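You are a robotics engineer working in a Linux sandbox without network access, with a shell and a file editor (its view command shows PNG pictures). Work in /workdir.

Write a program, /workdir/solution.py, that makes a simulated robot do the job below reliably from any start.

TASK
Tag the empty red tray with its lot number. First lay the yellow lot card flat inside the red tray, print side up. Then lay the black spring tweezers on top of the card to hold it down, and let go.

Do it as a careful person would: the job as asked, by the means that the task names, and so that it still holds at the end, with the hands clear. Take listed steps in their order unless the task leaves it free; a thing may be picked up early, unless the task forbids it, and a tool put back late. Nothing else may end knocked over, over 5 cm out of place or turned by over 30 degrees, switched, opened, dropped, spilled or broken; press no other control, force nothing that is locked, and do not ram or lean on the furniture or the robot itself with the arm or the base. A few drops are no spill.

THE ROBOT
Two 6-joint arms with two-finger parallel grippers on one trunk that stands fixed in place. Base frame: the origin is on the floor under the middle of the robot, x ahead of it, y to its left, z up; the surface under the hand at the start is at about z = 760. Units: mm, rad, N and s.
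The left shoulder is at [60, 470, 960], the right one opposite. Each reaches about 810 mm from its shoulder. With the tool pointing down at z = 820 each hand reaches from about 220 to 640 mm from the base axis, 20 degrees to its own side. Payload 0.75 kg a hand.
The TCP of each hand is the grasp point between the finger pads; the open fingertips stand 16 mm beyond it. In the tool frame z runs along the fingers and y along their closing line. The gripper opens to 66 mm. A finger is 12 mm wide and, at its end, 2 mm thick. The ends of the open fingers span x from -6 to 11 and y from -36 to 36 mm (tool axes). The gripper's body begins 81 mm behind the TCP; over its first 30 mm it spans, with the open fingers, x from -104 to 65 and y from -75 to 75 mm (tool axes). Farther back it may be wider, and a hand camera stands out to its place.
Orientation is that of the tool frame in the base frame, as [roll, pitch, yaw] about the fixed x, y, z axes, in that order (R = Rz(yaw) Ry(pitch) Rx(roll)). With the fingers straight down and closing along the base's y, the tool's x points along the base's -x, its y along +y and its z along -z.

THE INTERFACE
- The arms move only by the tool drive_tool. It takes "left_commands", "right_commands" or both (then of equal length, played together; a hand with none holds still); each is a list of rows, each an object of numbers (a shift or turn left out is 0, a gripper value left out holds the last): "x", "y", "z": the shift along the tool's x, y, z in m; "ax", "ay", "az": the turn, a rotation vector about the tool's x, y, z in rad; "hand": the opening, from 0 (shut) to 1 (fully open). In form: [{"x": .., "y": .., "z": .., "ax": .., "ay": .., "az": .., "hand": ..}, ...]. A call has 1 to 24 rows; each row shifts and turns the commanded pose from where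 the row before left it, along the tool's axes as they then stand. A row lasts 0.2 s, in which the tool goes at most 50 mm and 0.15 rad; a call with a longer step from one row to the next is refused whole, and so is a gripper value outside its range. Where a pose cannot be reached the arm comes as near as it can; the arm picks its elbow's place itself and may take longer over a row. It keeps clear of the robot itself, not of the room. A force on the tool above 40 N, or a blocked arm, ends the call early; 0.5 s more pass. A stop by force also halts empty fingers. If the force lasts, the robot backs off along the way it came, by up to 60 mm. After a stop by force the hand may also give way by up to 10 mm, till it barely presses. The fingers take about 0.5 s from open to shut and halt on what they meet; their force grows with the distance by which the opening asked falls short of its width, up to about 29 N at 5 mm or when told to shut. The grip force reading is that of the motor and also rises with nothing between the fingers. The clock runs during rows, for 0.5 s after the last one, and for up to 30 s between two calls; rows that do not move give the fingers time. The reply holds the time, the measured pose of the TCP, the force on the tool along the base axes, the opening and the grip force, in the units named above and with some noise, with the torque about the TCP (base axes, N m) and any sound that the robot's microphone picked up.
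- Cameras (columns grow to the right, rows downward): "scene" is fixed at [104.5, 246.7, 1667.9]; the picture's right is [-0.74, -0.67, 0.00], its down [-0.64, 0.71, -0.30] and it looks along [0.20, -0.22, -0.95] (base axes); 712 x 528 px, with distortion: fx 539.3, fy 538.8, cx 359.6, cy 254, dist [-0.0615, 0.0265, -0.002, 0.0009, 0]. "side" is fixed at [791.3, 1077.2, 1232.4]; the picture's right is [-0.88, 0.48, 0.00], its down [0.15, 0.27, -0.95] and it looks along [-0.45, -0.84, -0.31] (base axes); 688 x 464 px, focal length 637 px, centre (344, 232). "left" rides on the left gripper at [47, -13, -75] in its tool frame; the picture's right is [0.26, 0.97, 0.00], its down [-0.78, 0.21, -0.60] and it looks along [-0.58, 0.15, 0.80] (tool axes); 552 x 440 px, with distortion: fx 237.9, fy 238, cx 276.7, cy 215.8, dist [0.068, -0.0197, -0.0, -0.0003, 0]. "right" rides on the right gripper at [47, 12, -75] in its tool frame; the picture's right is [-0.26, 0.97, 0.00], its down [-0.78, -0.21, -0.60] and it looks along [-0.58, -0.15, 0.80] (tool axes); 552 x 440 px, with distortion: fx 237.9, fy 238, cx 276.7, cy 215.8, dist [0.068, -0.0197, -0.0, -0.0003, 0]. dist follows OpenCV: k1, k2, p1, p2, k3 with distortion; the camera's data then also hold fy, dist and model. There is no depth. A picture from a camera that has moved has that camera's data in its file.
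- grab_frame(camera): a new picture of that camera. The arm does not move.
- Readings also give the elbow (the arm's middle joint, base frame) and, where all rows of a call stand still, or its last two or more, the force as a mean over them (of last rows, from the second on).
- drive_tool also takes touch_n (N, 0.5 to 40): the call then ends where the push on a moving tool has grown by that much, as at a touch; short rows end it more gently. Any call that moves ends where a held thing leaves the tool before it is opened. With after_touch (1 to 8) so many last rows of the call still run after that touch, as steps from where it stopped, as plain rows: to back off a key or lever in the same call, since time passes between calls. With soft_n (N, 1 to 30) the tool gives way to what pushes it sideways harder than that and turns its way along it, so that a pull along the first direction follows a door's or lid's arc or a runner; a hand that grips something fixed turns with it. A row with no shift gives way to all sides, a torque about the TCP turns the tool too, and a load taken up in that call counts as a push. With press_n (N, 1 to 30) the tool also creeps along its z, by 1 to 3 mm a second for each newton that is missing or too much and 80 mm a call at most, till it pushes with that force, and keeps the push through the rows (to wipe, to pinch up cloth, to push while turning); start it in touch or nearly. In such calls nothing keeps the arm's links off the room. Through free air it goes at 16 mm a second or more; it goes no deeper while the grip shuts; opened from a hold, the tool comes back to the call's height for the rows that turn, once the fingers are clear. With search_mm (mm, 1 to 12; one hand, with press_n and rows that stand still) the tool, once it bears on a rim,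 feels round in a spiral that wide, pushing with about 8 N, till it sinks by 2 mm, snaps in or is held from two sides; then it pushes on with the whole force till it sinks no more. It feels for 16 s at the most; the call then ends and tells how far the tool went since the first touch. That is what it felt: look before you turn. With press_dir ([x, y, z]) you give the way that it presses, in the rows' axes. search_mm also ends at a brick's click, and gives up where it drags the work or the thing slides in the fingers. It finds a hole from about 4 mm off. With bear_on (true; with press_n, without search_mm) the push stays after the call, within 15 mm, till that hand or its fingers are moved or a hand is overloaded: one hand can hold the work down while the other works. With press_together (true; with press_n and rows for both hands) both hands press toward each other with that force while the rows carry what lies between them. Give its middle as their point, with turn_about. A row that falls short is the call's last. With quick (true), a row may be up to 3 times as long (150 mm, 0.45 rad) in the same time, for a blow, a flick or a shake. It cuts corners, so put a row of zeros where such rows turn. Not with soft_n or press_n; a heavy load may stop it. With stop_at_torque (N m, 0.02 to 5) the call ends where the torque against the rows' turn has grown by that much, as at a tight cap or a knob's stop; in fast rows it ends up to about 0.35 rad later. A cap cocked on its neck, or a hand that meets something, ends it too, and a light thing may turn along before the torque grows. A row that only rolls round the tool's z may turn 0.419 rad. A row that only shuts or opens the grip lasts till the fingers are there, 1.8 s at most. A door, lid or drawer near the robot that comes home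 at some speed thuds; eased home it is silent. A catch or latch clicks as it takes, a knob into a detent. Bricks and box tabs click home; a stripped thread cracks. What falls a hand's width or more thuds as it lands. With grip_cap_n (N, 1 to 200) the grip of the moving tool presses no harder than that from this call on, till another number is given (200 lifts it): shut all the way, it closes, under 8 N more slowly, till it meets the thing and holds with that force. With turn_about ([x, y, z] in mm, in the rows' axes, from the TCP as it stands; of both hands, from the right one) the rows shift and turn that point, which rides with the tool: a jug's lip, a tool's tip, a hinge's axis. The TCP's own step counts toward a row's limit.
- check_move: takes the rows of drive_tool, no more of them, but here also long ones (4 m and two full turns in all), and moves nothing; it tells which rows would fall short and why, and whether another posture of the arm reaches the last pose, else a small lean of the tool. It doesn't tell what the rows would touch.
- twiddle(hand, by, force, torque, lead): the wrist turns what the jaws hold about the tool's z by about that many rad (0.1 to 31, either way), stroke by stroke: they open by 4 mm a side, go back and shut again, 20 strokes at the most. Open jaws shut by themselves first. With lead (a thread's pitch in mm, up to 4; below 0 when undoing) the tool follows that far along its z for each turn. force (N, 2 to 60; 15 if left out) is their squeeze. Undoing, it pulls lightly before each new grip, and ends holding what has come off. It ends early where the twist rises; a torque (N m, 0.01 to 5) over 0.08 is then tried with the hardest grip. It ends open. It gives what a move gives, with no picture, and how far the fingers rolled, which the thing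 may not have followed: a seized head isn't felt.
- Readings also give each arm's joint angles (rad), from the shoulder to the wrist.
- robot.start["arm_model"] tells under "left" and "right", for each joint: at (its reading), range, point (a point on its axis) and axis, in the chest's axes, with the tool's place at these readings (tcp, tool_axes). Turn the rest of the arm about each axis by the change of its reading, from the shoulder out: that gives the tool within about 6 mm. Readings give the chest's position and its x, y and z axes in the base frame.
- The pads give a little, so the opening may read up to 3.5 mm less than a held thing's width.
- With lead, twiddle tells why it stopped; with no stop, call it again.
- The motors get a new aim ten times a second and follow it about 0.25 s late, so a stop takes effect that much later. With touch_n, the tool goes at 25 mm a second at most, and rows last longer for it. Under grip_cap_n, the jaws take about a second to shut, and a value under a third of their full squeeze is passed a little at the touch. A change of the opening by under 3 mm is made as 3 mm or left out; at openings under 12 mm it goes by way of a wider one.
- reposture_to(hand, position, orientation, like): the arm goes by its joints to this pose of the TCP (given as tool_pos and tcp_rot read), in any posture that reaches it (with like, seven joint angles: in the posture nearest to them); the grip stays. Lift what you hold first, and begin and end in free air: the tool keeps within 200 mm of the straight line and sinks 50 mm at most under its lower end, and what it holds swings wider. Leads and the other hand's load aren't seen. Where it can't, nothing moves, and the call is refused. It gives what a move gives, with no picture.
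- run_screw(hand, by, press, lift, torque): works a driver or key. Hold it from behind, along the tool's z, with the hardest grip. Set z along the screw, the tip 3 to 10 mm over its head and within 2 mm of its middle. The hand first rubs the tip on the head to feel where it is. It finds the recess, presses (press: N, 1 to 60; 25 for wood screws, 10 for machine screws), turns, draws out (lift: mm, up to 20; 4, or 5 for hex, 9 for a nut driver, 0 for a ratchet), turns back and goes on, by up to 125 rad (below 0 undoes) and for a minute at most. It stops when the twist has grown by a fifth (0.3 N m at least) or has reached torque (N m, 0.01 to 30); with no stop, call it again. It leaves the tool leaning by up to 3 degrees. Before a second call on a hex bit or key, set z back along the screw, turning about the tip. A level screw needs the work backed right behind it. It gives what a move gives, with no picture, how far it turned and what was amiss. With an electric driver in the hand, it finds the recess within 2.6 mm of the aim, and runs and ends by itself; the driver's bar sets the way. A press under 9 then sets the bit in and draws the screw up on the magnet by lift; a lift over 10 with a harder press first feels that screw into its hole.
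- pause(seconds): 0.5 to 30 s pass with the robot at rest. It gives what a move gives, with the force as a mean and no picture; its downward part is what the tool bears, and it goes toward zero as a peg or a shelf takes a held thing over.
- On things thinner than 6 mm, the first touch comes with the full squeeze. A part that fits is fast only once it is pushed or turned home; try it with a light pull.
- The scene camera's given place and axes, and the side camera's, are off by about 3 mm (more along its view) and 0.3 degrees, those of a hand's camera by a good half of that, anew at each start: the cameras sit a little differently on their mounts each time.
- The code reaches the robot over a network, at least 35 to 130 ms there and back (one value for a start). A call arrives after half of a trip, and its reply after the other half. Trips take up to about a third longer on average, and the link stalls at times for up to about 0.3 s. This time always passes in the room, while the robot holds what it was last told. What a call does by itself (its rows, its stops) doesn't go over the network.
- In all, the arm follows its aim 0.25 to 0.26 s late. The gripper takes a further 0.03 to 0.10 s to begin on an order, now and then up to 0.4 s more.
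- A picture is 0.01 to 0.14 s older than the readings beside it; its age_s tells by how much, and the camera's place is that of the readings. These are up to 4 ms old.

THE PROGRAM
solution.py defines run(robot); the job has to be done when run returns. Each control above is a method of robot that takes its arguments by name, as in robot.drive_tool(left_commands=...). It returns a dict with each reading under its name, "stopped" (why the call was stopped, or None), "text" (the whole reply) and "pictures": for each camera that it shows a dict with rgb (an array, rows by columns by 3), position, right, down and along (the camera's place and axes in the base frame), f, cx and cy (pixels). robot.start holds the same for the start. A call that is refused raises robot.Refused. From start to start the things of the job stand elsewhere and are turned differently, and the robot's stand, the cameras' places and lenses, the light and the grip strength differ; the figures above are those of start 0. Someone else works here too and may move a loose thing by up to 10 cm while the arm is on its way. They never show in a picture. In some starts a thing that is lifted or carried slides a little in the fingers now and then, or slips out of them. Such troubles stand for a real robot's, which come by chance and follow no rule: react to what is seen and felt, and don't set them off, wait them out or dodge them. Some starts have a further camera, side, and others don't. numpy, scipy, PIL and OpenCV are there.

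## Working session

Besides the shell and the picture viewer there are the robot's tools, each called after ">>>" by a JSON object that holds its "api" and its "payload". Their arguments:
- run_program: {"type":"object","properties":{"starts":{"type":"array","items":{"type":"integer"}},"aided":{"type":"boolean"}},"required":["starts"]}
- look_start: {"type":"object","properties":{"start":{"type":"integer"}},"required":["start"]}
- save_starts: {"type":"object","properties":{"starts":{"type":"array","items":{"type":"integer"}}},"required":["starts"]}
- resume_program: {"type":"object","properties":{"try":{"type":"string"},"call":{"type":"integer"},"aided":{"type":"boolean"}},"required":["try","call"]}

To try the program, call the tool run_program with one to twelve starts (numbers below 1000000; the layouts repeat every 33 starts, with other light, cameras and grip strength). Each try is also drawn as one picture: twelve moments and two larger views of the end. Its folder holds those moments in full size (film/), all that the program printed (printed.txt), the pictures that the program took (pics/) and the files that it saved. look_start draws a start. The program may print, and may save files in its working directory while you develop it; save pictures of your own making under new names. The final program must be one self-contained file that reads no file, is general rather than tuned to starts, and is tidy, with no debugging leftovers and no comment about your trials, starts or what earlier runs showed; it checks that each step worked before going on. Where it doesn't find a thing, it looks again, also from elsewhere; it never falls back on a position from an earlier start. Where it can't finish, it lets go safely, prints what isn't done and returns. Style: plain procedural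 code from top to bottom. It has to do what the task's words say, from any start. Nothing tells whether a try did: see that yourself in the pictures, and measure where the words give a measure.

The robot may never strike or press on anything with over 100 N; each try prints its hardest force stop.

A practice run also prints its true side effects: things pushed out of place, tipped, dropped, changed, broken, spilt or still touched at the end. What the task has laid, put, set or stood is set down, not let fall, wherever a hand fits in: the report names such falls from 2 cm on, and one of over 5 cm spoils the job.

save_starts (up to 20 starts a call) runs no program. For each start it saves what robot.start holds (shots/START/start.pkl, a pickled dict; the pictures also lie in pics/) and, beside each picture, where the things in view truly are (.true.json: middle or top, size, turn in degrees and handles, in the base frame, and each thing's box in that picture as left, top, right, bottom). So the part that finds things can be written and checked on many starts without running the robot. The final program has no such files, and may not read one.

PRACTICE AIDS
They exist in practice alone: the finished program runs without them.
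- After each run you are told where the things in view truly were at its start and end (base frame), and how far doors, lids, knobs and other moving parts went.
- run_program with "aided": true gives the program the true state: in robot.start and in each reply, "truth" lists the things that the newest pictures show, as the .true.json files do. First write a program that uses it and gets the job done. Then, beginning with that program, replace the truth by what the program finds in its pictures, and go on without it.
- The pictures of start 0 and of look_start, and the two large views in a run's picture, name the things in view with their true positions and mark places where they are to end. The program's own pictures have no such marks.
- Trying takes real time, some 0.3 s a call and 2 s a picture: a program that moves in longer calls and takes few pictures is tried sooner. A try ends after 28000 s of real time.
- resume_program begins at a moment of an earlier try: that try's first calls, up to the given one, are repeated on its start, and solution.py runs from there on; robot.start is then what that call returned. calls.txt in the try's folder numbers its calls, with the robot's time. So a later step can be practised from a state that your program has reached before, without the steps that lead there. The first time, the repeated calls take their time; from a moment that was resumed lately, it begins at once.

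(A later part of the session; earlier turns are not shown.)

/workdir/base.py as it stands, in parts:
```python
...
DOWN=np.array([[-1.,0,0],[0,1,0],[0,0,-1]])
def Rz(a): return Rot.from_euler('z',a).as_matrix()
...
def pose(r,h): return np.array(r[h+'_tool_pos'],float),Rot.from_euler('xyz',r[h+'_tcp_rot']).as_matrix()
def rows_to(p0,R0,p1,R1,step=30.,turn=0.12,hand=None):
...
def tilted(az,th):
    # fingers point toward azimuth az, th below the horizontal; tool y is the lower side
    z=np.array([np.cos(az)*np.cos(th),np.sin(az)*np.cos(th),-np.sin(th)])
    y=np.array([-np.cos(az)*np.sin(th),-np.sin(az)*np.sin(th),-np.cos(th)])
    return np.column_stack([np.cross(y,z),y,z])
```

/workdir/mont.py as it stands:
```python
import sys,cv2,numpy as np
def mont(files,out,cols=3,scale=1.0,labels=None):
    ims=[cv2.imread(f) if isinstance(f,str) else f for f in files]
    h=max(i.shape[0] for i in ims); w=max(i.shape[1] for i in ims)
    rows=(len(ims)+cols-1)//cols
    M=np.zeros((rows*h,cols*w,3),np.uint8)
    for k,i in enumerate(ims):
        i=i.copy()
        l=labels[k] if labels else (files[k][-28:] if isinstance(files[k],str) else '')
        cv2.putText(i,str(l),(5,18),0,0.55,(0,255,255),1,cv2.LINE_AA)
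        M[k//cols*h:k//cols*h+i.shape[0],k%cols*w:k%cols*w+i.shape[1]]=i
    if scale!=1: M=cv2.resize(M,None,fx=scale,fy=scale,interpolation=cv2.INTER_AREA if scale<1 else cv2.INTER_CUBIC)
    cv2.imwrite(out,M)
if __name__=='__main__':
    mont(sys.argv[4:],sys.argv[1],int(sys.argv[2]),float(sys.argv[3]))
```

View /workdir/v/a.png

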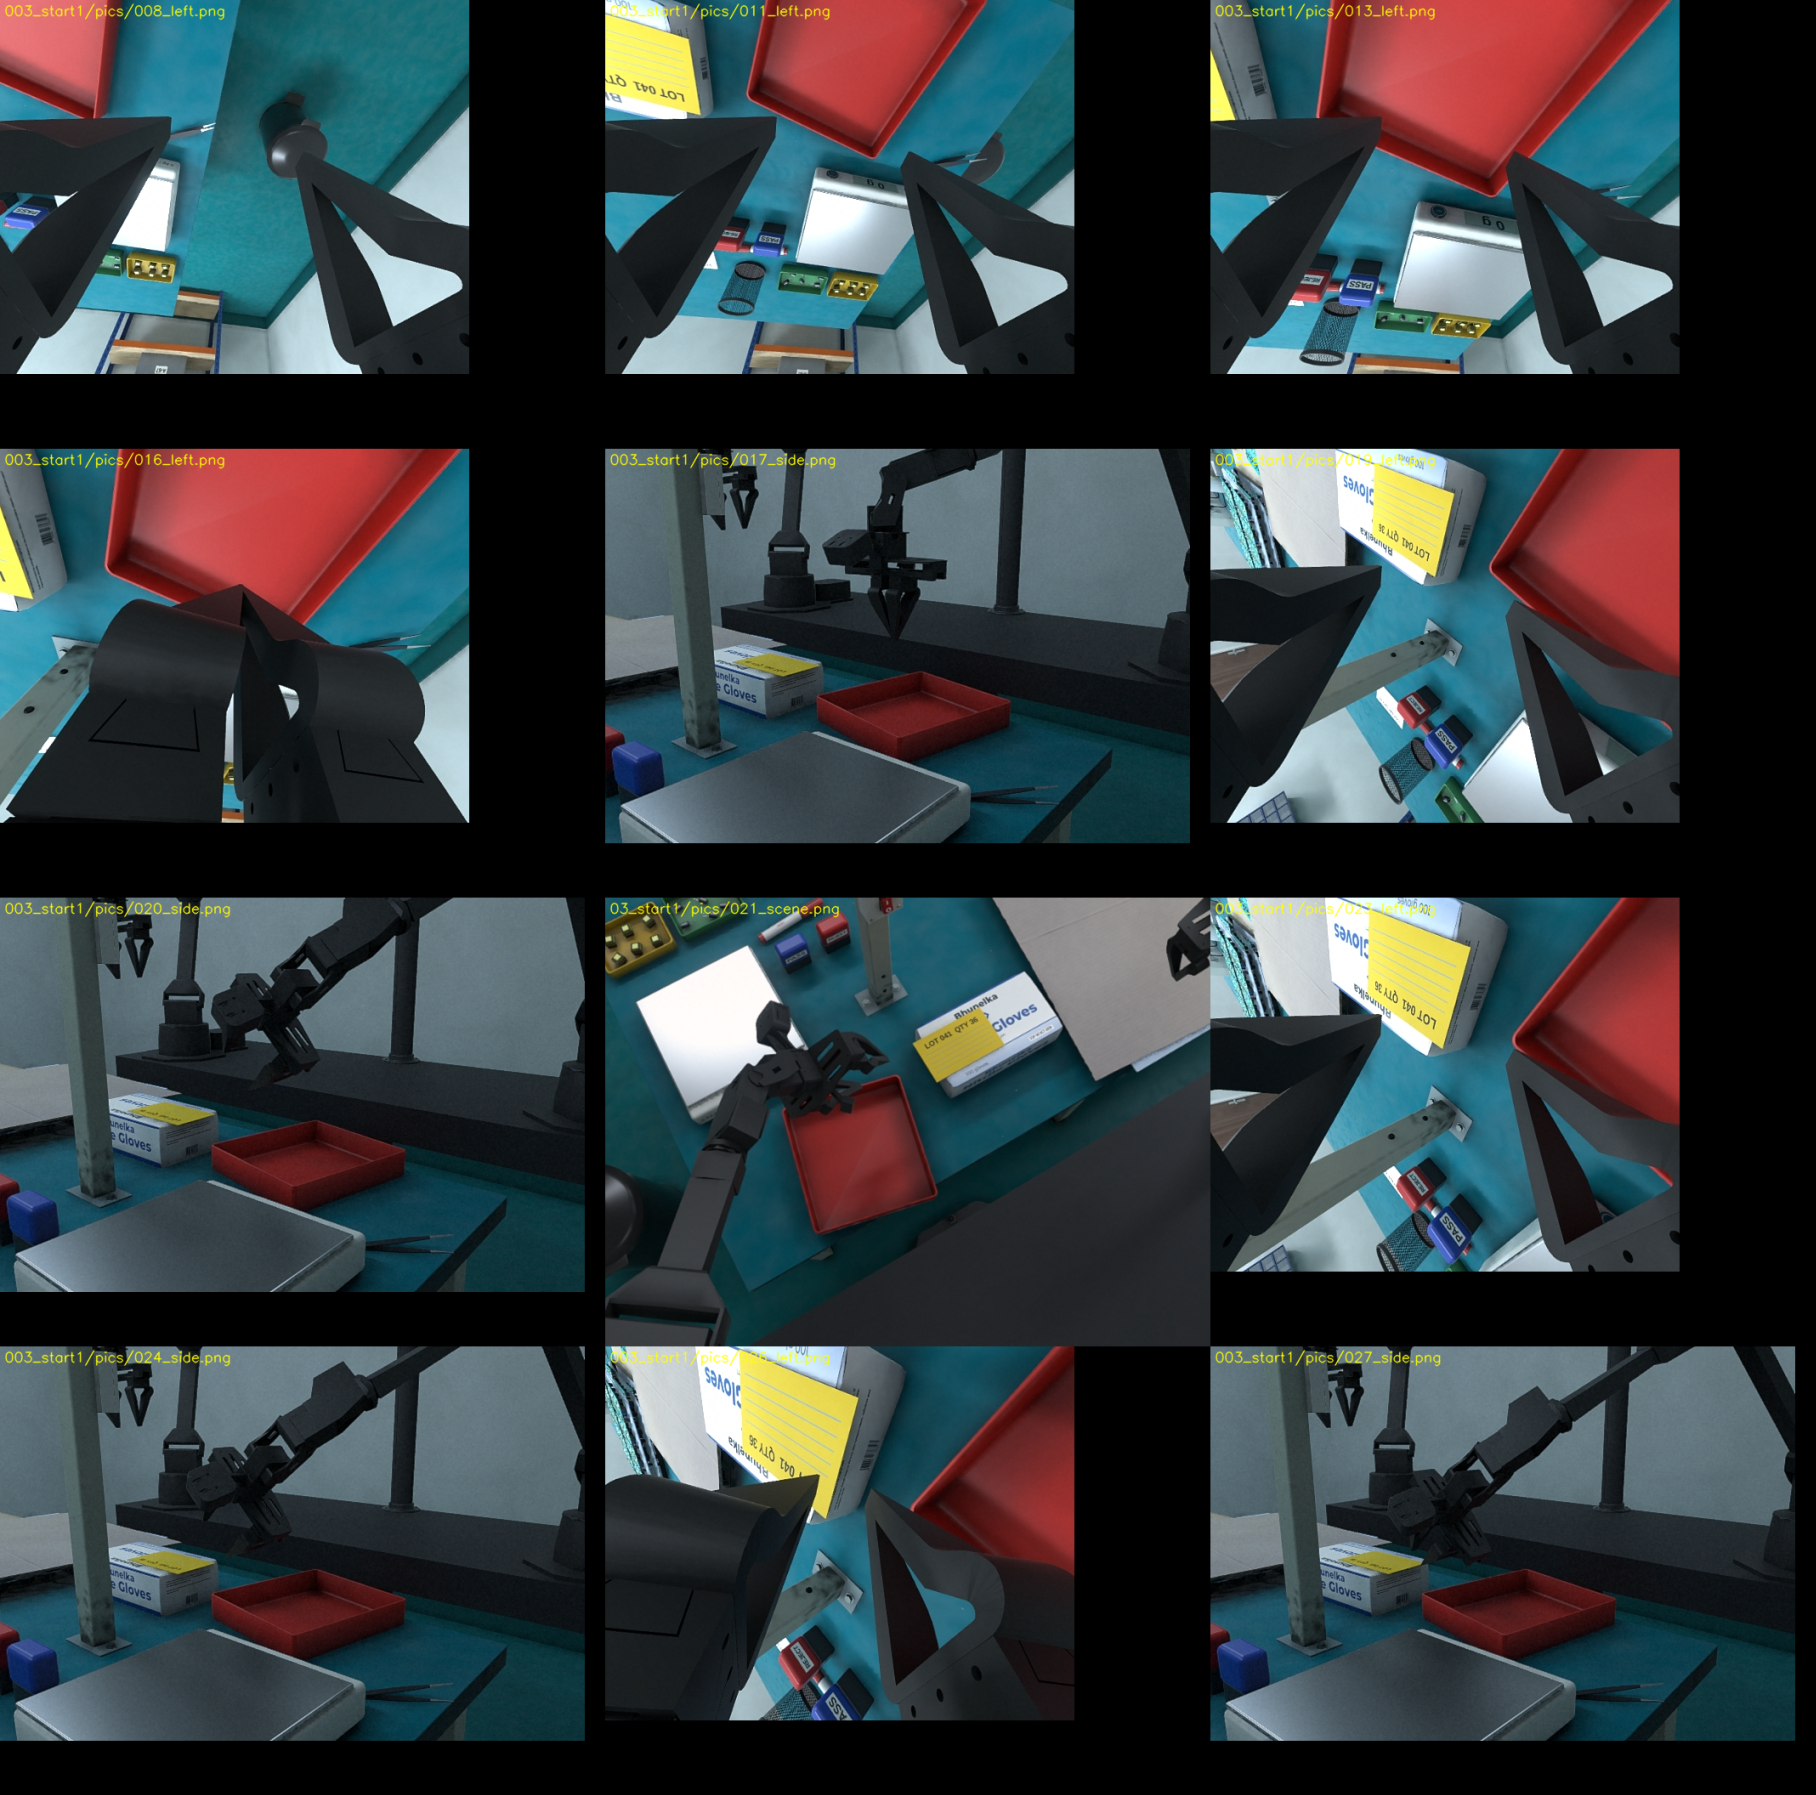

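```bash
cd /workdir; cat > colstat.py <<'E'
import pickle,json,numpy as np,cv2,glob,os
from scipy.spatial.transform import Rotation as Rot
np.set_printoptions(precision=2,suppress=True,linewidth=160)
def proj(p,P):
    R=np.array([p['right'],p['down'],p['along']]); X=(np.atleast_2d(P)-p['position'])@R.T
    x=X[:,0]/X[:,2];y=X[:,1]/X[:,2];k=p.get('dist',np.zeros(5));r=x*x+y*y;g=1+k[0]*r+k[1]*r*r
    return np.c_[p['cx']+p['f']*(x*g+2*k[2]*x*y+k[3]*(r+2*x*x)),p['cy']+p.get('fy',p['f'])*(y*g+k[2]*(r+2*y*y)+2*k[3]*x*y)]
def truth(s):
    T={}
    for f in glob.glob(f'shots/{s}/pics/*.true.json'):
        for t in json.load(open(f))['things']:
            if 'centre' in t: T.setdefault(t['name'],t)
    return T
if __name__=='__main__':
  for s in range(40):
    d=pickle.load(open(f'shots/{s}/start.pkl','rb'));T=truth(s)
    o=f'{s:2d} '
    for c in ('scene','left','right'):
        p=d['pictures'][c]; hsv=cv2.cvtColor(cv2.GaussianBlur(p['rgb'],(0,0),1),cv2.COLOR_RGB2HSV).reshape(-1,3).astype(int)
        h,sa,v=hsv.T
        for m in ((h>20)&(h<36)&(sa>110)&(v>80),((h<9)|(h>170))&(sa>90)&(v>40),(h>80)&(h<106)&(sa>90)):
            o+=(' %3d %3d %3d'%tuple(np.median(p['rgb'].reshape(-1,3)[m],axis=0)) if m.sum()>100 else ' '*12)+','
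        o+='|'
    t=T['tweezers'];a=np.radians(t['yaw']);e=np.array([np.cos(a),np.sin(a),0])*61
    uv=proj(d['pictures']['scene'],[t['centre']+e,t['centre']-e])
    print(o,'IN' if (uv>0).all() and (uv<[712,528]).all() else 'OUT')
E
python3 colstat.py
```

```text
 0  209 190 102, 183  77  79,  35 113 127,| 102  91  32, 175  80  83,  20  79  88,| 180 166  60, 113  34  34,  22  75  87,| IN
 1  191 168  77, 163  63  64,  28  89 102,| 116 108  38, 171  68  68,  30 110 124,| 167 154  55, 116  29  27,  16  66  79,| IN
 2  217 216  86, 138  51  53,  22  84  98,| 246 232 100, 158  65  66,  21  84  93,| 155 135  41, 100  22  19,  20  72  84,| IN
 3  253 240  96, 180  55  49,  26  98 107,| 170 152  63, 198  85  83,  30 105 111,| 255 252 104, 189  60  55,  41 126 139,| IN
 4  250 234 103, 171  65  64,  26  90 100,| 106  96  43, 138  61  64,  20  79  87,| 179 166  58, 126  33  33,  20  76  94,| IN
 5  251 253 123, 192  77  76,  28 105 120,| 128 107  40, 184  78  75,  26  93  95,| 199 184  61, 137  38  36,  24  88 101,| IN
 6  184 164  81, 183  68  63,  31 104 109,| 128 108  47, 169  60  55,  23  80  80,| 197 176  55, 136  33  27,  27  85  93,| IN
 7  210 189 104, 205  90  88,  42 124 133,| 130 117  38, 205  98  96,  28 104 111,| 241 226  83, 153  54  53,  31 102 116,| IN
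 8  255 254 113, 187  74  74,  31 110 119,| 253 247 116, 192  72  73,  29 108 125,| 212 194  70, 154  41  40,  29  95 115,| IN
 9  214 220 100, 161  71  74,  27  99 115,| 187 183 106, 165  67  70,  24  94 113,| 220 193  74, 143  40  39,  31  92 107,| IN
10  192 168  61, 121  39  38,  19  68  76,| 129 109  39, 201  86  88,  29  98 108,| 177 160  57, 119  30  29,  23  77  93,| IN
11  234 225  94, 160  62  61,  24  84  93,| 114  97  39, 158  70  68,  26  85  89,| 201 181  62, 135  35  33,  27  88 100,| IN
12  247 246 115, 179  61  64,  28 105 128,| 221 212  89, 151  58  63,  18  78  91,| 180 167  57, 123  32  31,  21  77  93,| IN
13  251 246 101, 182  60  56,  26  96 105,| 148 127  45, 189  69  67,  26  95 100,| 210 186  56, 144  35  30,  27  92 103,| IN
14  161 143  76, 161  70  71,  30  95 112,| 111 102  37, 163  70  74,  19  81  92,| 185 176  63, 123  34  35,  22  83 104,| IN
15  244 227  87, 167  58  56,  24  89  97,| 150 127  45, 186  73  70,  27  91  91,| 226 210  82, 147  67  66,  28  90  96,| IN
16  238 232 108, 172  69  70,  24  98 113,| 254 254 117, 184  76  74,  27  99 105,| 187 171  58, 129  34  31,  24  82  93,| IN
17  225 209  81, 156  50  50,  23  84  96,| 111 108  41, 161  73  82,  22  87 104,| 209 192  73, 142  41  41,  28  92 107,| IN
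18  201 182  70, 137  51  49,  20  76  82,| 254 254 107, 169  75  77,  24  92 101,| 155 156  51, 112  32  32,  14  65  79,| IN
19  241 232 109, 174  63  62,  26  93 101,| 254 254 121, 189  76  74,  27 104 111,| 195 178  53, 135  35  32,  25  89 104,| IN
20  254 255 136, 200  88  92,  30 113 126,| 124 116  41, 180  82  84,  26 107 121,| 190 187  67, 139  42  41,  25  93 111,| IN
21  173 163  61, 115  43  44,  16  69  80,| 123 109  36, 197  92  93,  27 104 113,| 181 166  59, 115  38  37,  23  77  89,| IN
22  223 201  70, 120  45  42,  23  85  88,| 122 109  35, 170  63  61,  24  93 100,| 183 170  56, 114  29  26,  22  81  93,| IN
23  181 171  85, 153  56  57,  28 102 118,| 112 103  35, 115  55  58,  23  89 100,| 186 175  67, 124  35  35,  25  79  91,| IN
24  239 229  93, 165  59  59,  30 101 121,| 142 127  45, 201  84  88,  29 109 122,| 179 160  52, 123  28  26,  20  75  89,| IN
25  248 247 107, 187  76  78,  33 110 130,| 133 115  38, 183  93  94,  27  99 104,| 229 206  69, 174  47  43,  30  99 115,| IN
26  215 200  79, 148  53  52,  26  91 106,| 134 117  39, 176  82  82,  29 103 111,| 175 158  53, 118  30  28,  23  77  87,| IN
27  246 238 118, 175  70  68,  23  90  96,| 126 113  38, 192  86  89,  25 100 111,| 237 225  84, 168  53  53,  33 107 130,| IN
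28  176 165  58, 114  44  43,  17  70  77,| 116 103  38, 173  71  70,  20  84  90,| 192 178  60, 126  32  30,  24  81  95,| IN
29  219 197  72, 137  48  48,  22  81  97,| 254 254 120, 215  84  85,  32 112 124,| 221 210  87, 143  44  45,  32  98 115,| IN
30  242 242 114, 170  57  56,  25 105 120,| 217 211  89, 145  58  59,  19  79  88,| 213 199  67, 143  39  38,  28  97 116,| IN
31  254 254 120, 181  70  69,  33 112 119,| 254 254 127, 211  74  71,  36 120 126,| 210 194  68, 155  41  37,  29  95 108,| IN
32  192 168  59, 113  37  35,  19  68  76,| 110  97  33, 180  71  69,  22  85  89,| 221 201  74, 165  43  38,  32  94  99,| IN
33  172 154  72, 170  66  66,  29  99 111,| 105  99  32, 147  74  78,  21  87  98,| 225 195  68, 153  41  38,  31  94 106,| IN
34  254 254 123, 176  74  82,  31 103 128,| 137 119  44, 174  74  77,  31 108 122,| 215 208  79, 149  41  41,  28 103 128,| IN
35  246 230 104, 185  67  65,  34 107 120,| 243 221  88, 164  66  64,  24  85  90,| 182 161  56, 124  31  29,  23  74  87,| IN
36  255 254 121, 167  59  59,  32 108 125,| 148 125  50, 208  74  71,  32 109 116,| 184 165  56, 124  31  31,  23  78  96,| IN
37  241 223  87, 168  60  58,  27  95 106,| 111  99  32, 159  68  69,  23  89  97,| 203 181  64, 152  40  37,  30  91 101,| IN
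38  191 167  82, 182  68  66,  29  96 105,| 111  94  40, 143  67  67,  21  75  80,| 179 169  57, 124  35  34,  22  82  95,| IN
39  254 253 126, 188  63  61,  31 109 123,| 112 102  36, 146  59  62,  20  83  94,| 212 193  68, 149  38  36,  27  93 111,| IN
```

```bash
cd /workdir; cat > vis.py <<'E'
from scipy.optimize import least_squares
from scipy import ndimage as ndi
CARD=(127.,76.)
TRAY=(210.,200.,40.)
def cam_axes(c): return np.array([c['right'],c['down'],c['along']],float)
def cam_K(c): return np.array([[c['f'],0,c['cx']],[0,c.get('fy',c['f']),c['cy']],[0,0,1.]]),np.array(c.get('dist',np.zeros(5)),float)
def flat(c,P):
    X=(np.atleast_2d(P)-c['position'])@cam_axes(c).T
    return X[:,:2]/np.maximum(X[:,2:],1.)
def project(c,P):
    x,y=flat(c,P).T; K,k=cam_K(c); r=x*x+y*y; q=np.minimum(r,3.); g=1+k[0]*q+k[1]*q*q
    return np.c_[K[0,2]+K[0,0]*(x*g+2*k[2]*x*y+k[3]*(r+2*x*x)),K[1,2]+K[1,1]*(y*g+k[2]*(r+2*y*y)+2*k[3]*x*y)]
def undistort(c,uv):
    return cv2.undistortPoints(np.asarray(uv,float).reshape(-1,1,2),*cam_K(c)).reshape(-1,2)
def on_level(c,xy,z):
    d=np.c_[xy,np.ones(len(xy))]@cam_axes(c)
    return c['position']+d*((z-c['position'][2])/np.minimum(d[:,2],-1e-3))[:,None]
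def colours(c):
    im=cv2.GaussianBlur(c['rgb'].astype(np.float32),(0,0),0.7); R,G,B=im[...,0],im[...,1],im[...,2]; V=im.max(2)
    yellow=((np.minimum(R,G)-B)>0.27*V+4)&(V>60)&(np.abs(R-G)<0.28*V)
    red=((R-np.maximum(G,B))>0.22*V+4)&(np.abs(G-B)<0.25*V)
    dark=(V<75)&(V-im.min(2)<0.3*V+5)
    return yellow,red,dark
def outline(mask,hidden,reach=3):
    cs,_=cv2.findContours(cv2.resize(cv2.GaussianBlur(mask.astype(np.float32),(0,0),0.8),None,fx=3,fy=3,interpolation=cv2.INTER_LINEAR).__gt__(0.5).astype(np.uint8),cv2.RETR_EXTERNAL,cv2.CHAIN_APPROX_NONE)
    uv=(np.vstack([k[:,0] for k in cs])[::3]-1)/3.
    bad=ndi.binary_dilation(hidden,iterations=reach); bad[:3]=bad[-3:]=True; bad[:,:3]=bad[:,-3:]=True
    ij=np.clip(np.rint(uv).astype(int),0,np.array(mask.shape[::-1])-1)
    return uv,~bad[ij[:,1],ij[:,0]]
def hull_distance(corners,pts):
    h=corners[cv2.convexHull(corners.astype(np.float32),returnPoints=False,clockwise=False)[:,0]]
    e=np.roll(h,-1,0)-h; n=np.c_[e[:,1],-e[:,0]]/(np.linalg.norm(e,axis=1)[:,None]+1e-12)
    return (pts@n.T-(h*n).sum(1)).max(1)
def card_corners(p,R): return p+np.array([[1,1,0],[-1,1,0],[-1,-1,0],[1,-1,0]])*[CARD[0]/2,CARD[1]/2,0]@R.T
def tray_corners(p,R,rad=10.):
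    a=np.radians([0,30,60,90]); out=[]
    for k,(sx,sy) in enumerate([(1,1),(-1,1),(-1,-1),(1,-1)]):
        out+=[[sx*(TRAY[0]/2-rad)+rad*np.cos(t),sy*(TRAY[1]/2-rad)+rad*np.sin(t)] for t in a+k*np.pi/2]
    out=np.array(out); n=len(out)
    return p+np.vstack([np.c_[out,np.full(n,TRAY[2])],np.c_[out,np.zeros(n)]])@R.T
def fit(c,pts,shape,p0,R0,sd_p,sd_r):
    sd=np.r_[sd_p,sd_r]
    def res(q):
        d=q*sd
        return np.r_[hull_distance(flat(c,shape(p0+d[:3],Rot.from_rotvec(d[3:]).as_matrix()@R0)),pts)*c['f'],q]
    q=np.zeros(6)
    for s in (8.,0.8):
        o=least_squares(res,q,loss='soft_l1' if s>1 else 'cauchy',f_scale=s,diff_step=1e-4,x_scale='jac',max_nfev=40); q=o.x
    d=q*sd
    return p0+d[:3],Rot.from_rotvec(d[3:]).as_matrix()@R0,o.fun[:-6]
E
cat > t1.py <<'E'
exec(open('base.py').read());exec(open('vis.py').read())
import sys
log=pickle.load(open(sys.argv[1],'rb'))
for r in log:
  for n,c in r['pictures'].items():
    if n=='side': continue
    T={t['name']:t for t in r['truth'] if 'centre' in t}
    y,red,dark=colours(c)
    for name,m,shape in (('lot 041 route card',y,card_corners),('red reject tray',red,tray_corners)):
        if name not in T: continue
        t=T[name]; p0=np.array(t['centre']); R0=Rz(np.radians(t['yaw']))
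        if 'tray' in name: p0[2]-=20
        lab,k=ndi.label(m); 
        if k==0: continue
        i=np.argmax(np.bincount(lab.ravel())[1:])+1
        uv,ok=outline(lab==i,ndi.binary_opening(dark,iterations=2))
        if ok.sum()<100: continue
        p,R,e=fit(c,undistort(c,uv[ok]),shape,p0,R0,[50,50,50],[.3,.3,.3] if n!='scene' else [1e-4,1e-4,.3])
        tp,tR=pose(r,'left')
        D=R0@R.T
        true_tcp=p0+D@(tp-p)
        print(n,name[:8],tp,'dp',p-p0,'rot err',np.degrees(Rot.from_matrix(D).as_rotvec()),'tcp err',true_tcp-tp,'n',ok.sum(),'med %.2f'%np.median(abs(e)))
E
python3 t1.py runs/003_start1/log.pkl
```

```text
Traceback (most recent call last):
  File "/workdir/t1.py", line 19, in <module>
    tp,tR=pose(r,'left')
          ~~~~^^^^^^^^^^
  File "<string>", line 7, in pose
KeyError: 'left_tool_pos'
```

```bash
cd /workdir; python3 - <<'E'
s=open('t1.py').read()
s=s.replace("tp,tR=pose(r,'left')","tp=c['position']+np.array([-47,13,75])@np.array([[.26,.97,0],[-.78,.21,-.6],[-.58,.15,.8]]).T@cam_axes(c)")
open('t1.py','w').write(s)
E
python3 t1.py runs/003_start1/log.pkl; cat runs/003_start1/calls.txt | head -12 | cut -c1-200
```

```text
scene lot 041  [ 184.19  147.75 1621.76] dp [ 3.16  5.5  -0.18] rot err [ 0.   -0.   -0.31] tcp err [-1.93 -4.2   0.18] n 246 med 0.23
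scene red reje [ 184.19  147.75 1621.76] dp [ 4.35  3.77 -6.04] rot err [-0.   -0.   -0.47] tcp err [-4.33 -2.36  6.04] n 565 med 0.34
left lot 041  [ 351.29  417.49 1046.19] dp [133.37 161.08  32.75] rot err [-23.05 -23.75  -6.97] tcp err [-117.1  -108.1  -267.18] n 154 med 11.96
left red reje [ 351.29  417.49 1046.19] dp [  8.99  -3.56 -22.97] rot err [-5.87 10.92 -4.01] tcp err [ 67.41  31.6  -12.43] n 222 med 0.13
left lot 041  [ 381.03  131.41 1004.52] dp [ 3.19 -3.5  -3.9 ] rot err [-2.81  3.   -1.02] tcp err [10.03 12.81 -5.16] n 292 med 0.15
left red reje [ 381.03  131.41 1004.52] dp [ 3.02 -3.81 -3.23] rot err [ 0.44  0.72 -0.15] tcp err [0.06 1.86 2.84] n 445 med 0.11
left red reje [382.47 129.22 908.32] dp [ 0.94 -3.08 -3.65] rot err [-0.08  0.92  0.03] tcp err [1.51 3.3  3.18] n 468 med 0.15
left lot 041  [382.33 129.45 907.11] dp [-2.19 -1.55 -0.36] rot err [-1.44 -0.13  1.47] tcp err [-3.48  2.52 -5.12] n 138 med 0.10
left red reje [382.33 129.45 907.11] dp [-0.06 -2.5  -2.71] rot err [1.06 0.66 0.11] tcp err [ 1.81 -0.19  2.15] n 426 med 0.15
left lot 041  [419.9   79.09 925.72] dp [-0.59 -2.25 -1.31] rot err [ 0.27  0.82 -0.28] tcp err [2.83 1.77 2.05] n 347 med 0.17
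left red reje [419.9   79.09 925.72] dp [ 16.36 -31.07 -55.64] rot err [-0.24  0.52 -0.26] tcp err [-14.49  31.77  55.31] n 178 med 0.12
scene lot 041  [ 184.19  147.75 1621.76] dp [ 3.36  5.41 -0.66] rot err [ 0.   -0.   -0.15] tcp err [-2.77 -4.79  0.66] n 236 med 0.22
scene red reje [ 184.19  147.75 1621.76] dp [ 4.58  3.63 -4.8 ] rot err [-0.    0.   -0.36] tcp err [-4.56 -2.55  4.8 ] n 471 med 0.21
left lot 041  [421.15  34.88 891.99] dp [-1.18 -2.2  -2.  ] rot err [-0.04  0.96 -0.14] tcp err [2.6  2.24 1.86] n 423 med 0.19
left red reje [421.15  34.88 891.99] dp [  8.92  -8.32 -16.7 ] rot err [-1.36 -4.93  1.4 ] tcp err [-19.67  13.24  23.62] n 173 med 0.14
left lot 041  [420.49  14.42 859.84] dp [-2.01 -1.8  -1.72] rot err [-0.21  0.78 -0.1 ] tcp err [2.65 1.92 1.31] n 454 med 0.20
left red reje [420.49  14.42 859.84] dp [-0.36 -1.76  0.5 ] rot err [-0.07 -0.11 -0.14] tcp err [-0.15  1.71 -0.21] n 188 med 0.15
scene lot 041  [ 184.19  147.75 1621.76] dp [ 3.43  5.32 -0.88] rot err [ 0.   -0.   -0.19] tcp err [-2.69 -4.54  0.88] n 236 med 0.20
scene red reje [ 184.19  147.75 1621.76] dp [ 4.64  3.68 -3.38] rot err [ 0.   0.  -0.5] tcp err [-4.61 -2.15  3.38] n 357 med 0.18
left lot 041  [428.11  15.25 859.65] dp [-2.09 -1.68 -1.73] rot err [-0.13  0.89 -0.1 ] tcp err [2.8  1.74 1.34] n 432 med 0.22
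left red reje [428.11  15.25 859.65] dp [  9.48 -11.15 -27.31] rot err [ 2.16 -7.77  1.12] tcp err [-24.65   7.44  30.76] n 198 med 0.15
1 2.4 s drive_tool
2 4.2 s drive_tool
3 5.0 s drive_tool
4 5.8 s drive_tool
5 6.6 s drive_tool
6 6.7 s grab_frame
7 6.9 s grab_frame
8 7.0 s check_move
9 9.6 s drive_tool
10 9.7 s grab_frame
11 11.1 s drive_tool
12 11.2 s grab_frame
```

```bash
cd /workdir; cat > mov.py <<'E'
class Ctx: pass
def setup(robot):
    global cmd,rob,log,last
    rob=robot; log=[]; last=robot.start
    cmd={h:pose(robot.start,h) for h in ('left','right')}
def go(p,R,hand=None,tag='',h='left',step=30.,turn=0.12,**k):
    global last
    p=np.array(p,float)
    rows=rows_to(*cmd[h],p,R,hand=hand,step=step,turn=turn)
    for i in range(0,len(rows),24):
        r=rob.drive_tool(**{h+'_commands':rows[i:i+24]},**k)
    cmd[h]=(p,R); last=r
    q,Q=pose(r,h)
    log.append(dict(kind='move',cmd=cmd[h],h=h,r={k:v for k,v in r.items() if k!='text'}))
    if tag is not None: print(tag,r['clock'],'cmd',p,'d',q-p,'rot',np.degrees(Rot.from_matrix(Q@R.T).as_rotvec()),'F',r[h+'_wrist_force'],r[h+'_width'],r[h+'_gripper_force'],r['stopped'])
    return r
def settle(p,R,tol=1.5,n=8,hand=None,tag='settle'):
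    p=np.array(p,float)
    go(p,R,hand,tag=None)
    for i in range(n):
        q,Q=pose(last,'left')
        if np.linalg.norm(q-p)<tol: break
        go(cmd['left'][0]+(p-q),R,tag=None)
    print(tag,i,'target',p,'err',pose(last,'left')[0]-p,'off',cmd['left'][0]-p)
def snap(*cams):
    for c in cams:
        r=rob.grab_frame(camera=c); log.append(dict(kind='pic',cam=c,r=r,pose=pose(last,'left'),width=last['left_width']))
    return r['pictures'][c]
def thing(name):
    return [t for t in last['truth'] if t['name']==name and 'centre' in t][0]
E
cat base.py mov.py > solution.py; cat >> solution.py <<'E'
def run(robot):
    setup(robot)
    go([300,-350,1050],DOWN,h='right',tag=None)
    s=robot.start['pictures']['side']
    c=s['position']+s['along']*330
    print(c)
    go([400,300,1100],DOWN,tag=None)
    P=np.array([c[0],c[1],1070])
    for a,hd in ((0,0),(np.pi/2,0),(np.pi/2,1),(-np.pi/2,0)):
        go(P,Rz(a)@DOWN,hand=hd,tag=None); go(P,Rz(a)@DOWN,tag='view'); snap('side','left')
    rng=np.random.default_rng(0)
    for R in (DOWN,tilted(-np.pi/2,0.7)):
        go([380,120,950],R,hand=1,tag=None)
        for i in range(25): go(np.array([380,120,950])+rng.uniform(-30,30,3),R@Rot.from_rotvec(rng.uniform(-.08,.08,3)).as_matrix(),tag=None)
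    snap('scene')
    t=[t for t in log[-1]['r']['truth'] if t['name']=='tweezers'][0]
    a=np.radians(t['yaw']); c=np.array(t['centre'])
    for a in (a,a+np.pi):
        a=(a+np.pi)%(2*np.pi)-np.pi
        go(c+[0,0,150],Rz(a)@DOWN,hand=1,tag=None)
        for dz in (120,70,35):
            settle(c+[0,0,dz],Rz(a)@DOWN); snap('left')
        go(c+[0,0,150],Rz(a)@DOWN,hand=1,tag=None)
        go(c+[0,0,150],DOWN,hand=1,tag=None)
    pickle.dump(log,open('log.pkl','wb'))
E
```

```text
(no output)
```

>>> {"api": "run_program", "payload": {"starts": [3], "aided": true}}

```text
start 3: the program ran to its end; ended at 112 s after 101 calls; force stops 0; side effects: none; picture: runs/004_start3/film.png
truly, at the start (base frame, mm): lot 041 route card middle [420.0, -183.0, 827.0], turned -90.0 degrees; red reject tray top [356.0, 24.0, 764.0], turned 172.0 degrees; tweezers middle [432.0, 208.0, 761.0], turned -48.0 degrees; bench lamp switch middle [542.0, -130.0, 1090.0], turned to 12.0 degrees (shut -12.0, open 12.0); red reject tray middle [356.0, 24.0, 780.0], turned 172.0 degrees; box of nitrile gloves middle [420.0, -243.0, 793.0], turned -90.0 degrees; tweezer leg middle [429.0, 210.0, 770.0], turned to 10.6 degrees (shut 11.0, open 0.0); tare key middle [528.0, 60.0, 786.0], slid to -0.0 (shut 0.0, open 2.0)
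truly, at the end (base frame, mm): lot 041 route card middle [420.0, -183.0, 827.0], turned -90.0 degrees; red reject tray top [356.0, 24.0, 764.0], turned 172.0 degrees; tweezers middle [432.0, 208.0, 761.0], turned -48.0 degrees; tweezer leg middle [429.0, 210.0, 770.0], turned to 10.6 degrees (shut 11.0, open 0.0); tare key middle [528.0, 60.0, 786.0], slid to -0.0 (shut 0.0, open 2.0); red reject tray middle [356.0, 24.0, 780.0], turned 172.0 degrees; bench scale middle [650.0, 140.0, 786.0], turned -90.0 degrees; box of nitrile gloves middle [420.0, -243.0, 793.0], turned -90.0 degrees; circuit board panel middle [365.0, -485.0, 769.0], turned 179.0 degrees; bench lamp switch middle [542.0, -130.0, 1090.0], turned to 12.0 degrees (shut -12.0, open 12.0); pass stamp middle [720.0, -30.0, 795.0], turned -90.0 degrees; circuit board panel middle [540.0, -485.0, 769.0], turned 180.0 degrees; cardboard cover sheet middle [467.0, -621.0, 803.0], turned -90.0 degrees; plastic separator sheet middle [430.0, -651.0, 800.0], turned -90.0 degrees; plastic separator sheet middle [448.0, -655.0, 779.0], turned -90.0 degrees; reject stamp middle [720.0, -110.0, 795.0], turned -90.0 degrees
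truly, parts that move: bench lamp switch turns from -12 (shut) to 12 (open) degrees: 12 at the start, 12 to 12 on the way, 12 at the end; tweezer leg turns from 11 (shut) to 0 (open) degrees: 10.6 at the start, 10.6 to 10.6 on the way, 10.6 at the end; tare key slides from 0 (shut) to 2 (open) mm: -0 at the start, -0 to -0 on the way, -0 at the end
[ 379.93  427.05 1012.94]
view 6.9 cmd [ 379.93  427.05 1070.  ] d [ 1.57 -1.25 -5.1 ] rot [-0.61  1.2   0.21] F [15.7, -3.1, 7.8] 0.0 24.7 None
view 11.4 cmd [ 379.93  427.05 1070.  ] d [ 2.27  0.95 -5.7 ] rot [-0.69  1.01 -0.19] F [8.5, -0.5, 0.8] 0.0 24.3 None
view 13.7 cmd [ 379.93  427.05 1070.  ] d [ 1.97  0.85 -5.6 ] rot [-0.69  1.01 -0.19] F [10.1, -1.1, 2.0] 66.0 0.0 None
view 21.4 cmd [ 379.93  427.05 1070.  ] d [ 1.07  1.25 -5.1 ] rot [-0.81  1.01  0.35] F [7.4, 0.6, 1.1] 0.0 25.1 None
settle 1 target [432. 208. 881.] err [-0.5 -0.8 -0.9] off [-2.   2.5 -7. ]
settle 1 target [432. 208. 831.] err [-0.2 -1.2 -0.1] off [-1.8  2.3 -7.1]
settle 1 target [432. 208. 796.] err [-0.4 -0.9 -0.4] off [-1.6  2.4 -8.2]
settle 1 target [432. 208. 881.] err [ 0.  -1.3 -0.4] off [-1.6  2.4 -6.5]
settle 1 target [432. 208. 831.] err [-0.3 -1.1 -0.8] off [-3.3  3.5 -7.6]
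settle 6 target [432. 208. 796.] err [-0.2  0.6  1.2] off [3.3 1.5 3.1]
```

```bash
cd /workdir; cat > t2.py <<'E'
exec(open('base.py').read());exec(open('vis.py').read())
from mont import mont
log=pickle.load(open('runs/004_start3/log.pkl','rb'))
ims=[];im2=[]
for l in log:
    if l['kind']!='pic': continue
    c=l['r']['pictures'][l['cam']]; p,R=l['pose']
    if l['cam']=='side':
        im=(255*(c['rgb'][...,::-1]/255.)**0.6).astype(np.uint8).copy()
        # grid in the tool plane facing the camera
        ax=0 if abs(R[:,0]@c['right'])>abs(R[:,1]@c['right']) else 1
        for a in range(-100,101,20):
            for z in range(-140,21,20):
                u=project(c,p+R[:,ax]*a+R[:,2]*z)[0]; cv2.circle(im,tuple(np.rint(u).astype(int)),2 if (a or z) else 4,(0,0,255),-1)
        ims.append(im[:400,100:600])
    elif l['cam']=='left' and p[2]<1000: im2.append(c['rgb'][...,::-1])
mont(ims,'v/a.png',2,1.5,labels=list(range(9))); mont(im2,'v/b.png',3,1,labels=list(range(9)))
E
python3 t2.py
```

```text
(no output)
```

View /workdir/v/a.png

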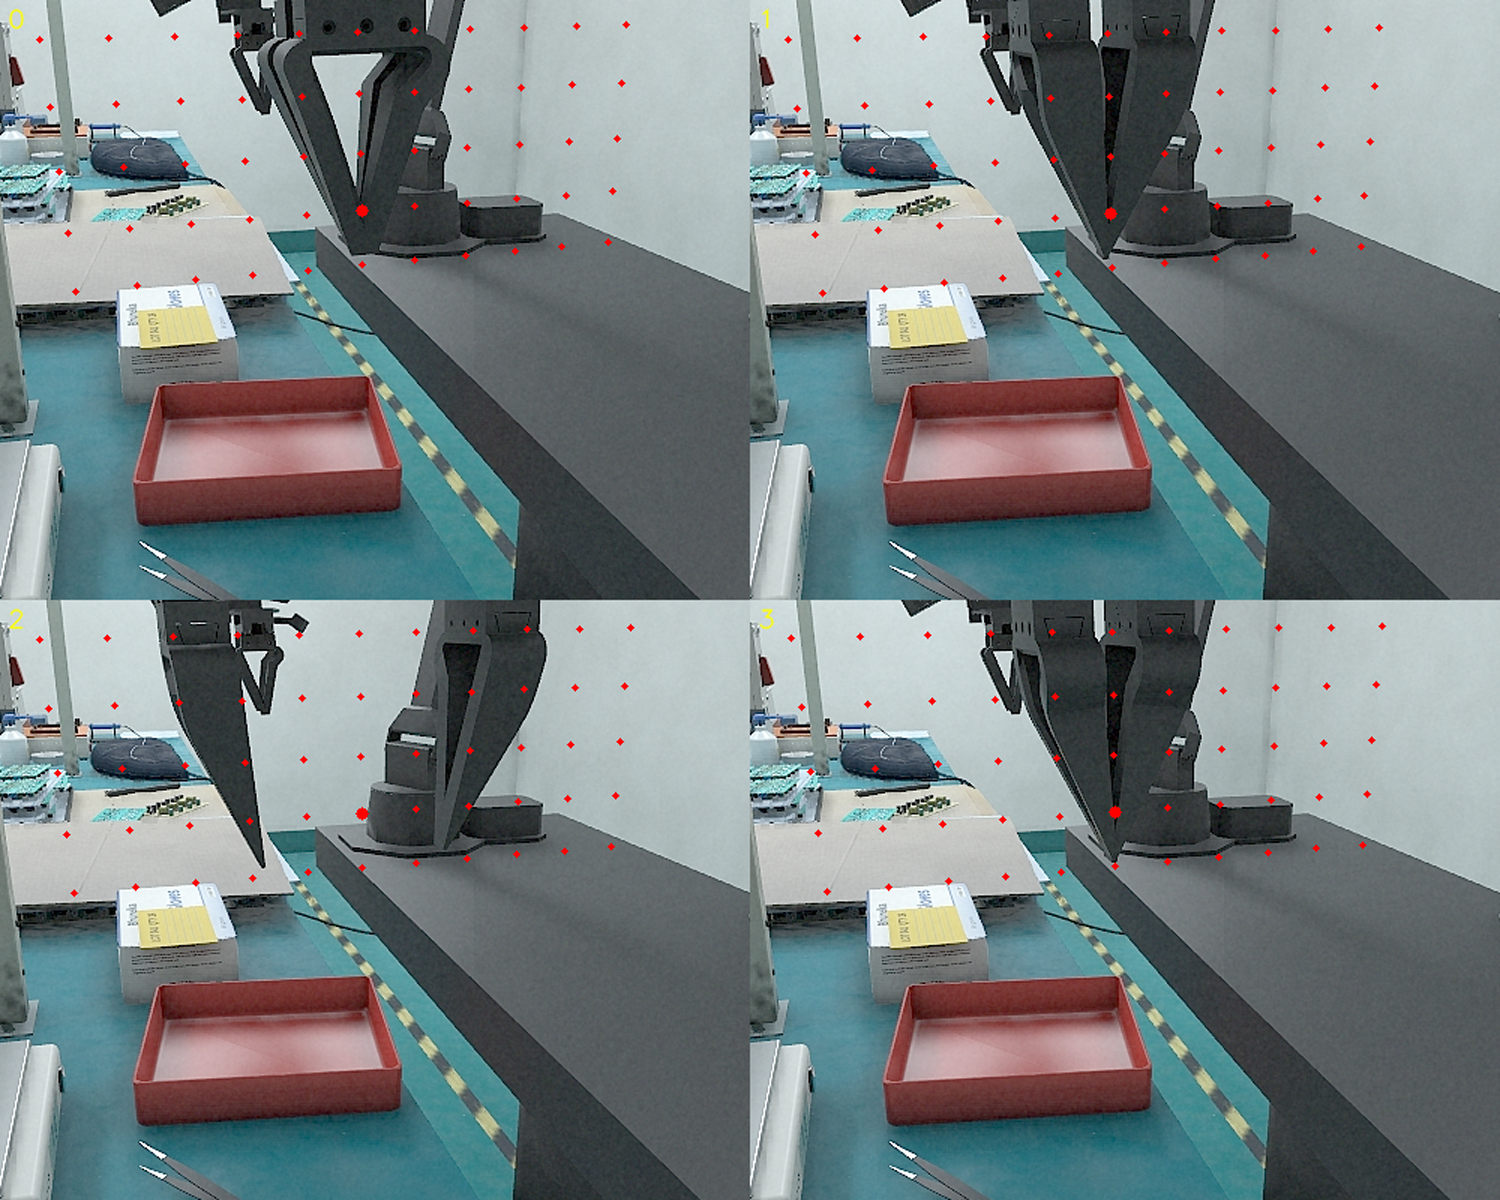

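View /workdir/v/b.png

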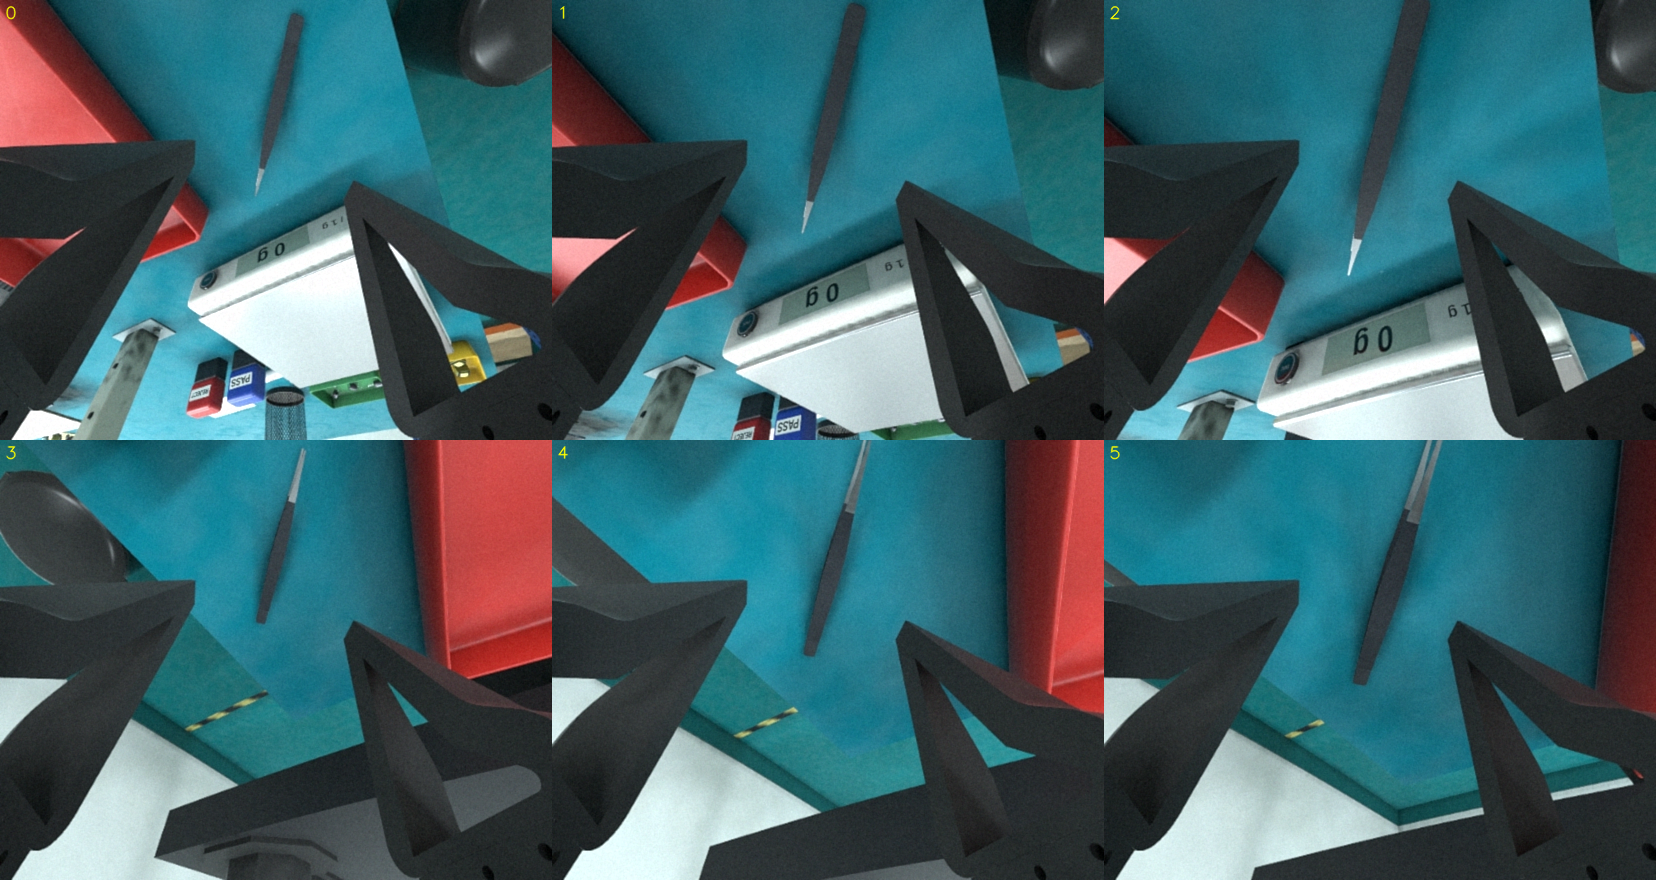

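```bash
cd /workdir; cat > kin.py <<'E'
def fk(m,q,chest=np.array([0,0,960.])):
    p=np.array(m['tcp'],float); R=np.array(m['tool_axes'],float).T
    for j in range(6,-1,-1):
        ax=np.array(m['axis'][j]); 
        if not ax.any(): continue
        D=Rot.from_rotvec(ax/np.linalg.norm(ax)*(q[j]-m['at'][j])).as_matrix(); o=np.array(m['point'][j])
        p=o+D@(p-o); R=D@R
    return p+chest,R
def ik(m,p,R,q0):
    def res(q):
        a,A=fk(m,q); return np.r_[a-p,200*Rot.from_matrix(A@R.T).as_rotvec(),q[2]*100]
    return least_squares(res,np.array(q0,float)).x
E
cat > t3.py <<'E'
exec(open('base.py').read());exec(open('vis.py').read());exec(open('kin.py').read())
log=pickle.load(open('runs/004_start3/log.pkl','rb'))
m=pickle.load(open('shots/3/start.pkl','rb'))['arm_model']['left']
Q=[];C=[];E=[]
for l in log:
    if l['kind']!='move' or l['h']!='left': continue
    q=np.array(l['r']['left_joint angles']); p,R=pose(l['r'],'left'); a,A=fk(m,q)
    E.append(np.r_[a-p,np.degrees(Rot.from_matrix(A@R.T).as_rotvec())])
    Q.append(ik(m,p,R,q)); C.append(ik(m,*l['cmd'],q))
Q=np.array(Q);C=np.array(C);print('fk err',np.abs(E).max(0))
d=(C-Q)*1000; dq=np.diff(Q,axis=0,prepend=Q[:1])*1000
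for sl in (slice(10,35),slice(36,61)):
  for j in (0,1,3,4,5,6):
    a=d[sl,j][dq[sl,j]>4];b=d[sl,j][dq[sl,j]<-4]
    print(j,'up %.1f+-%.1f  down %.1f+-%.1f'%(a.mean(),a.std(),b.mean(),b.std()),len(a),len(b))
# tweezers rectified
from mont import mont
ims=[]
for l in log:
    if l['kind']=='pic' and l['cam']=='left' and l['pose'][0][2]<1000:
        c=l['r']['pictures']['left']
        g=np.mgrid[-20:20:.125,-75:75:.125]; R=Rz(np.radians(-48))
        P=np.array([432,208,761])+np.c_[g[1].ravel(),g[0].ravel(),0*g[0].ravel()]@R.T
        uv=project(c,P).reshape(*g[0].shape,2).astype(np.float32)
        im=cv2.remap(c['rgb'][...,::-1].copy(),uv[...,0],uv[...,1],cv2.INTER_LINEAR)
        for x in range(5,150,10): cv2.line(im,(x*8,150 if x!=75 else 100),(x*8,170),(0,0,255),1)
        ims.append(im[60:260])
mont(ims,'v/a.png',1,1,labels=list(range(9)))
E
python3 t3.py
```

```text
fk err [0.69 0.76 1.13 0.14 0.15 0.13]
0 up 3.4+-2.2  down -2.6+-1.4 12 11
1 up 12.8+-3.1  down -29.7+-4.4 11 12
3 up 10.6+-6.3  down -11.5+-6.3 12 12
4 up -0.8+-2.5  down -7.2+-2.1 10 13
5 up 5.1+-4.1  down -6.9+-5.3 13 10
6 up 5.3+-3.8  down -2.2+-2.5 13 12
0 up 3.9+-2.0  down -2.8+-2.5 11 12
1 up 11.6+-2.6  down -26.5+-2.3 10 10
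3 up 9.8+-5.4  down -12.3+-2.5 11 12
4 up 1.5+-8.0  down -10.9+-4.0 11 13
5 up 1.4+-2.9  down -9.5+-3.4 9 14
6 up 8.5+-4.9  down -5.2+-7.7 14 11
```

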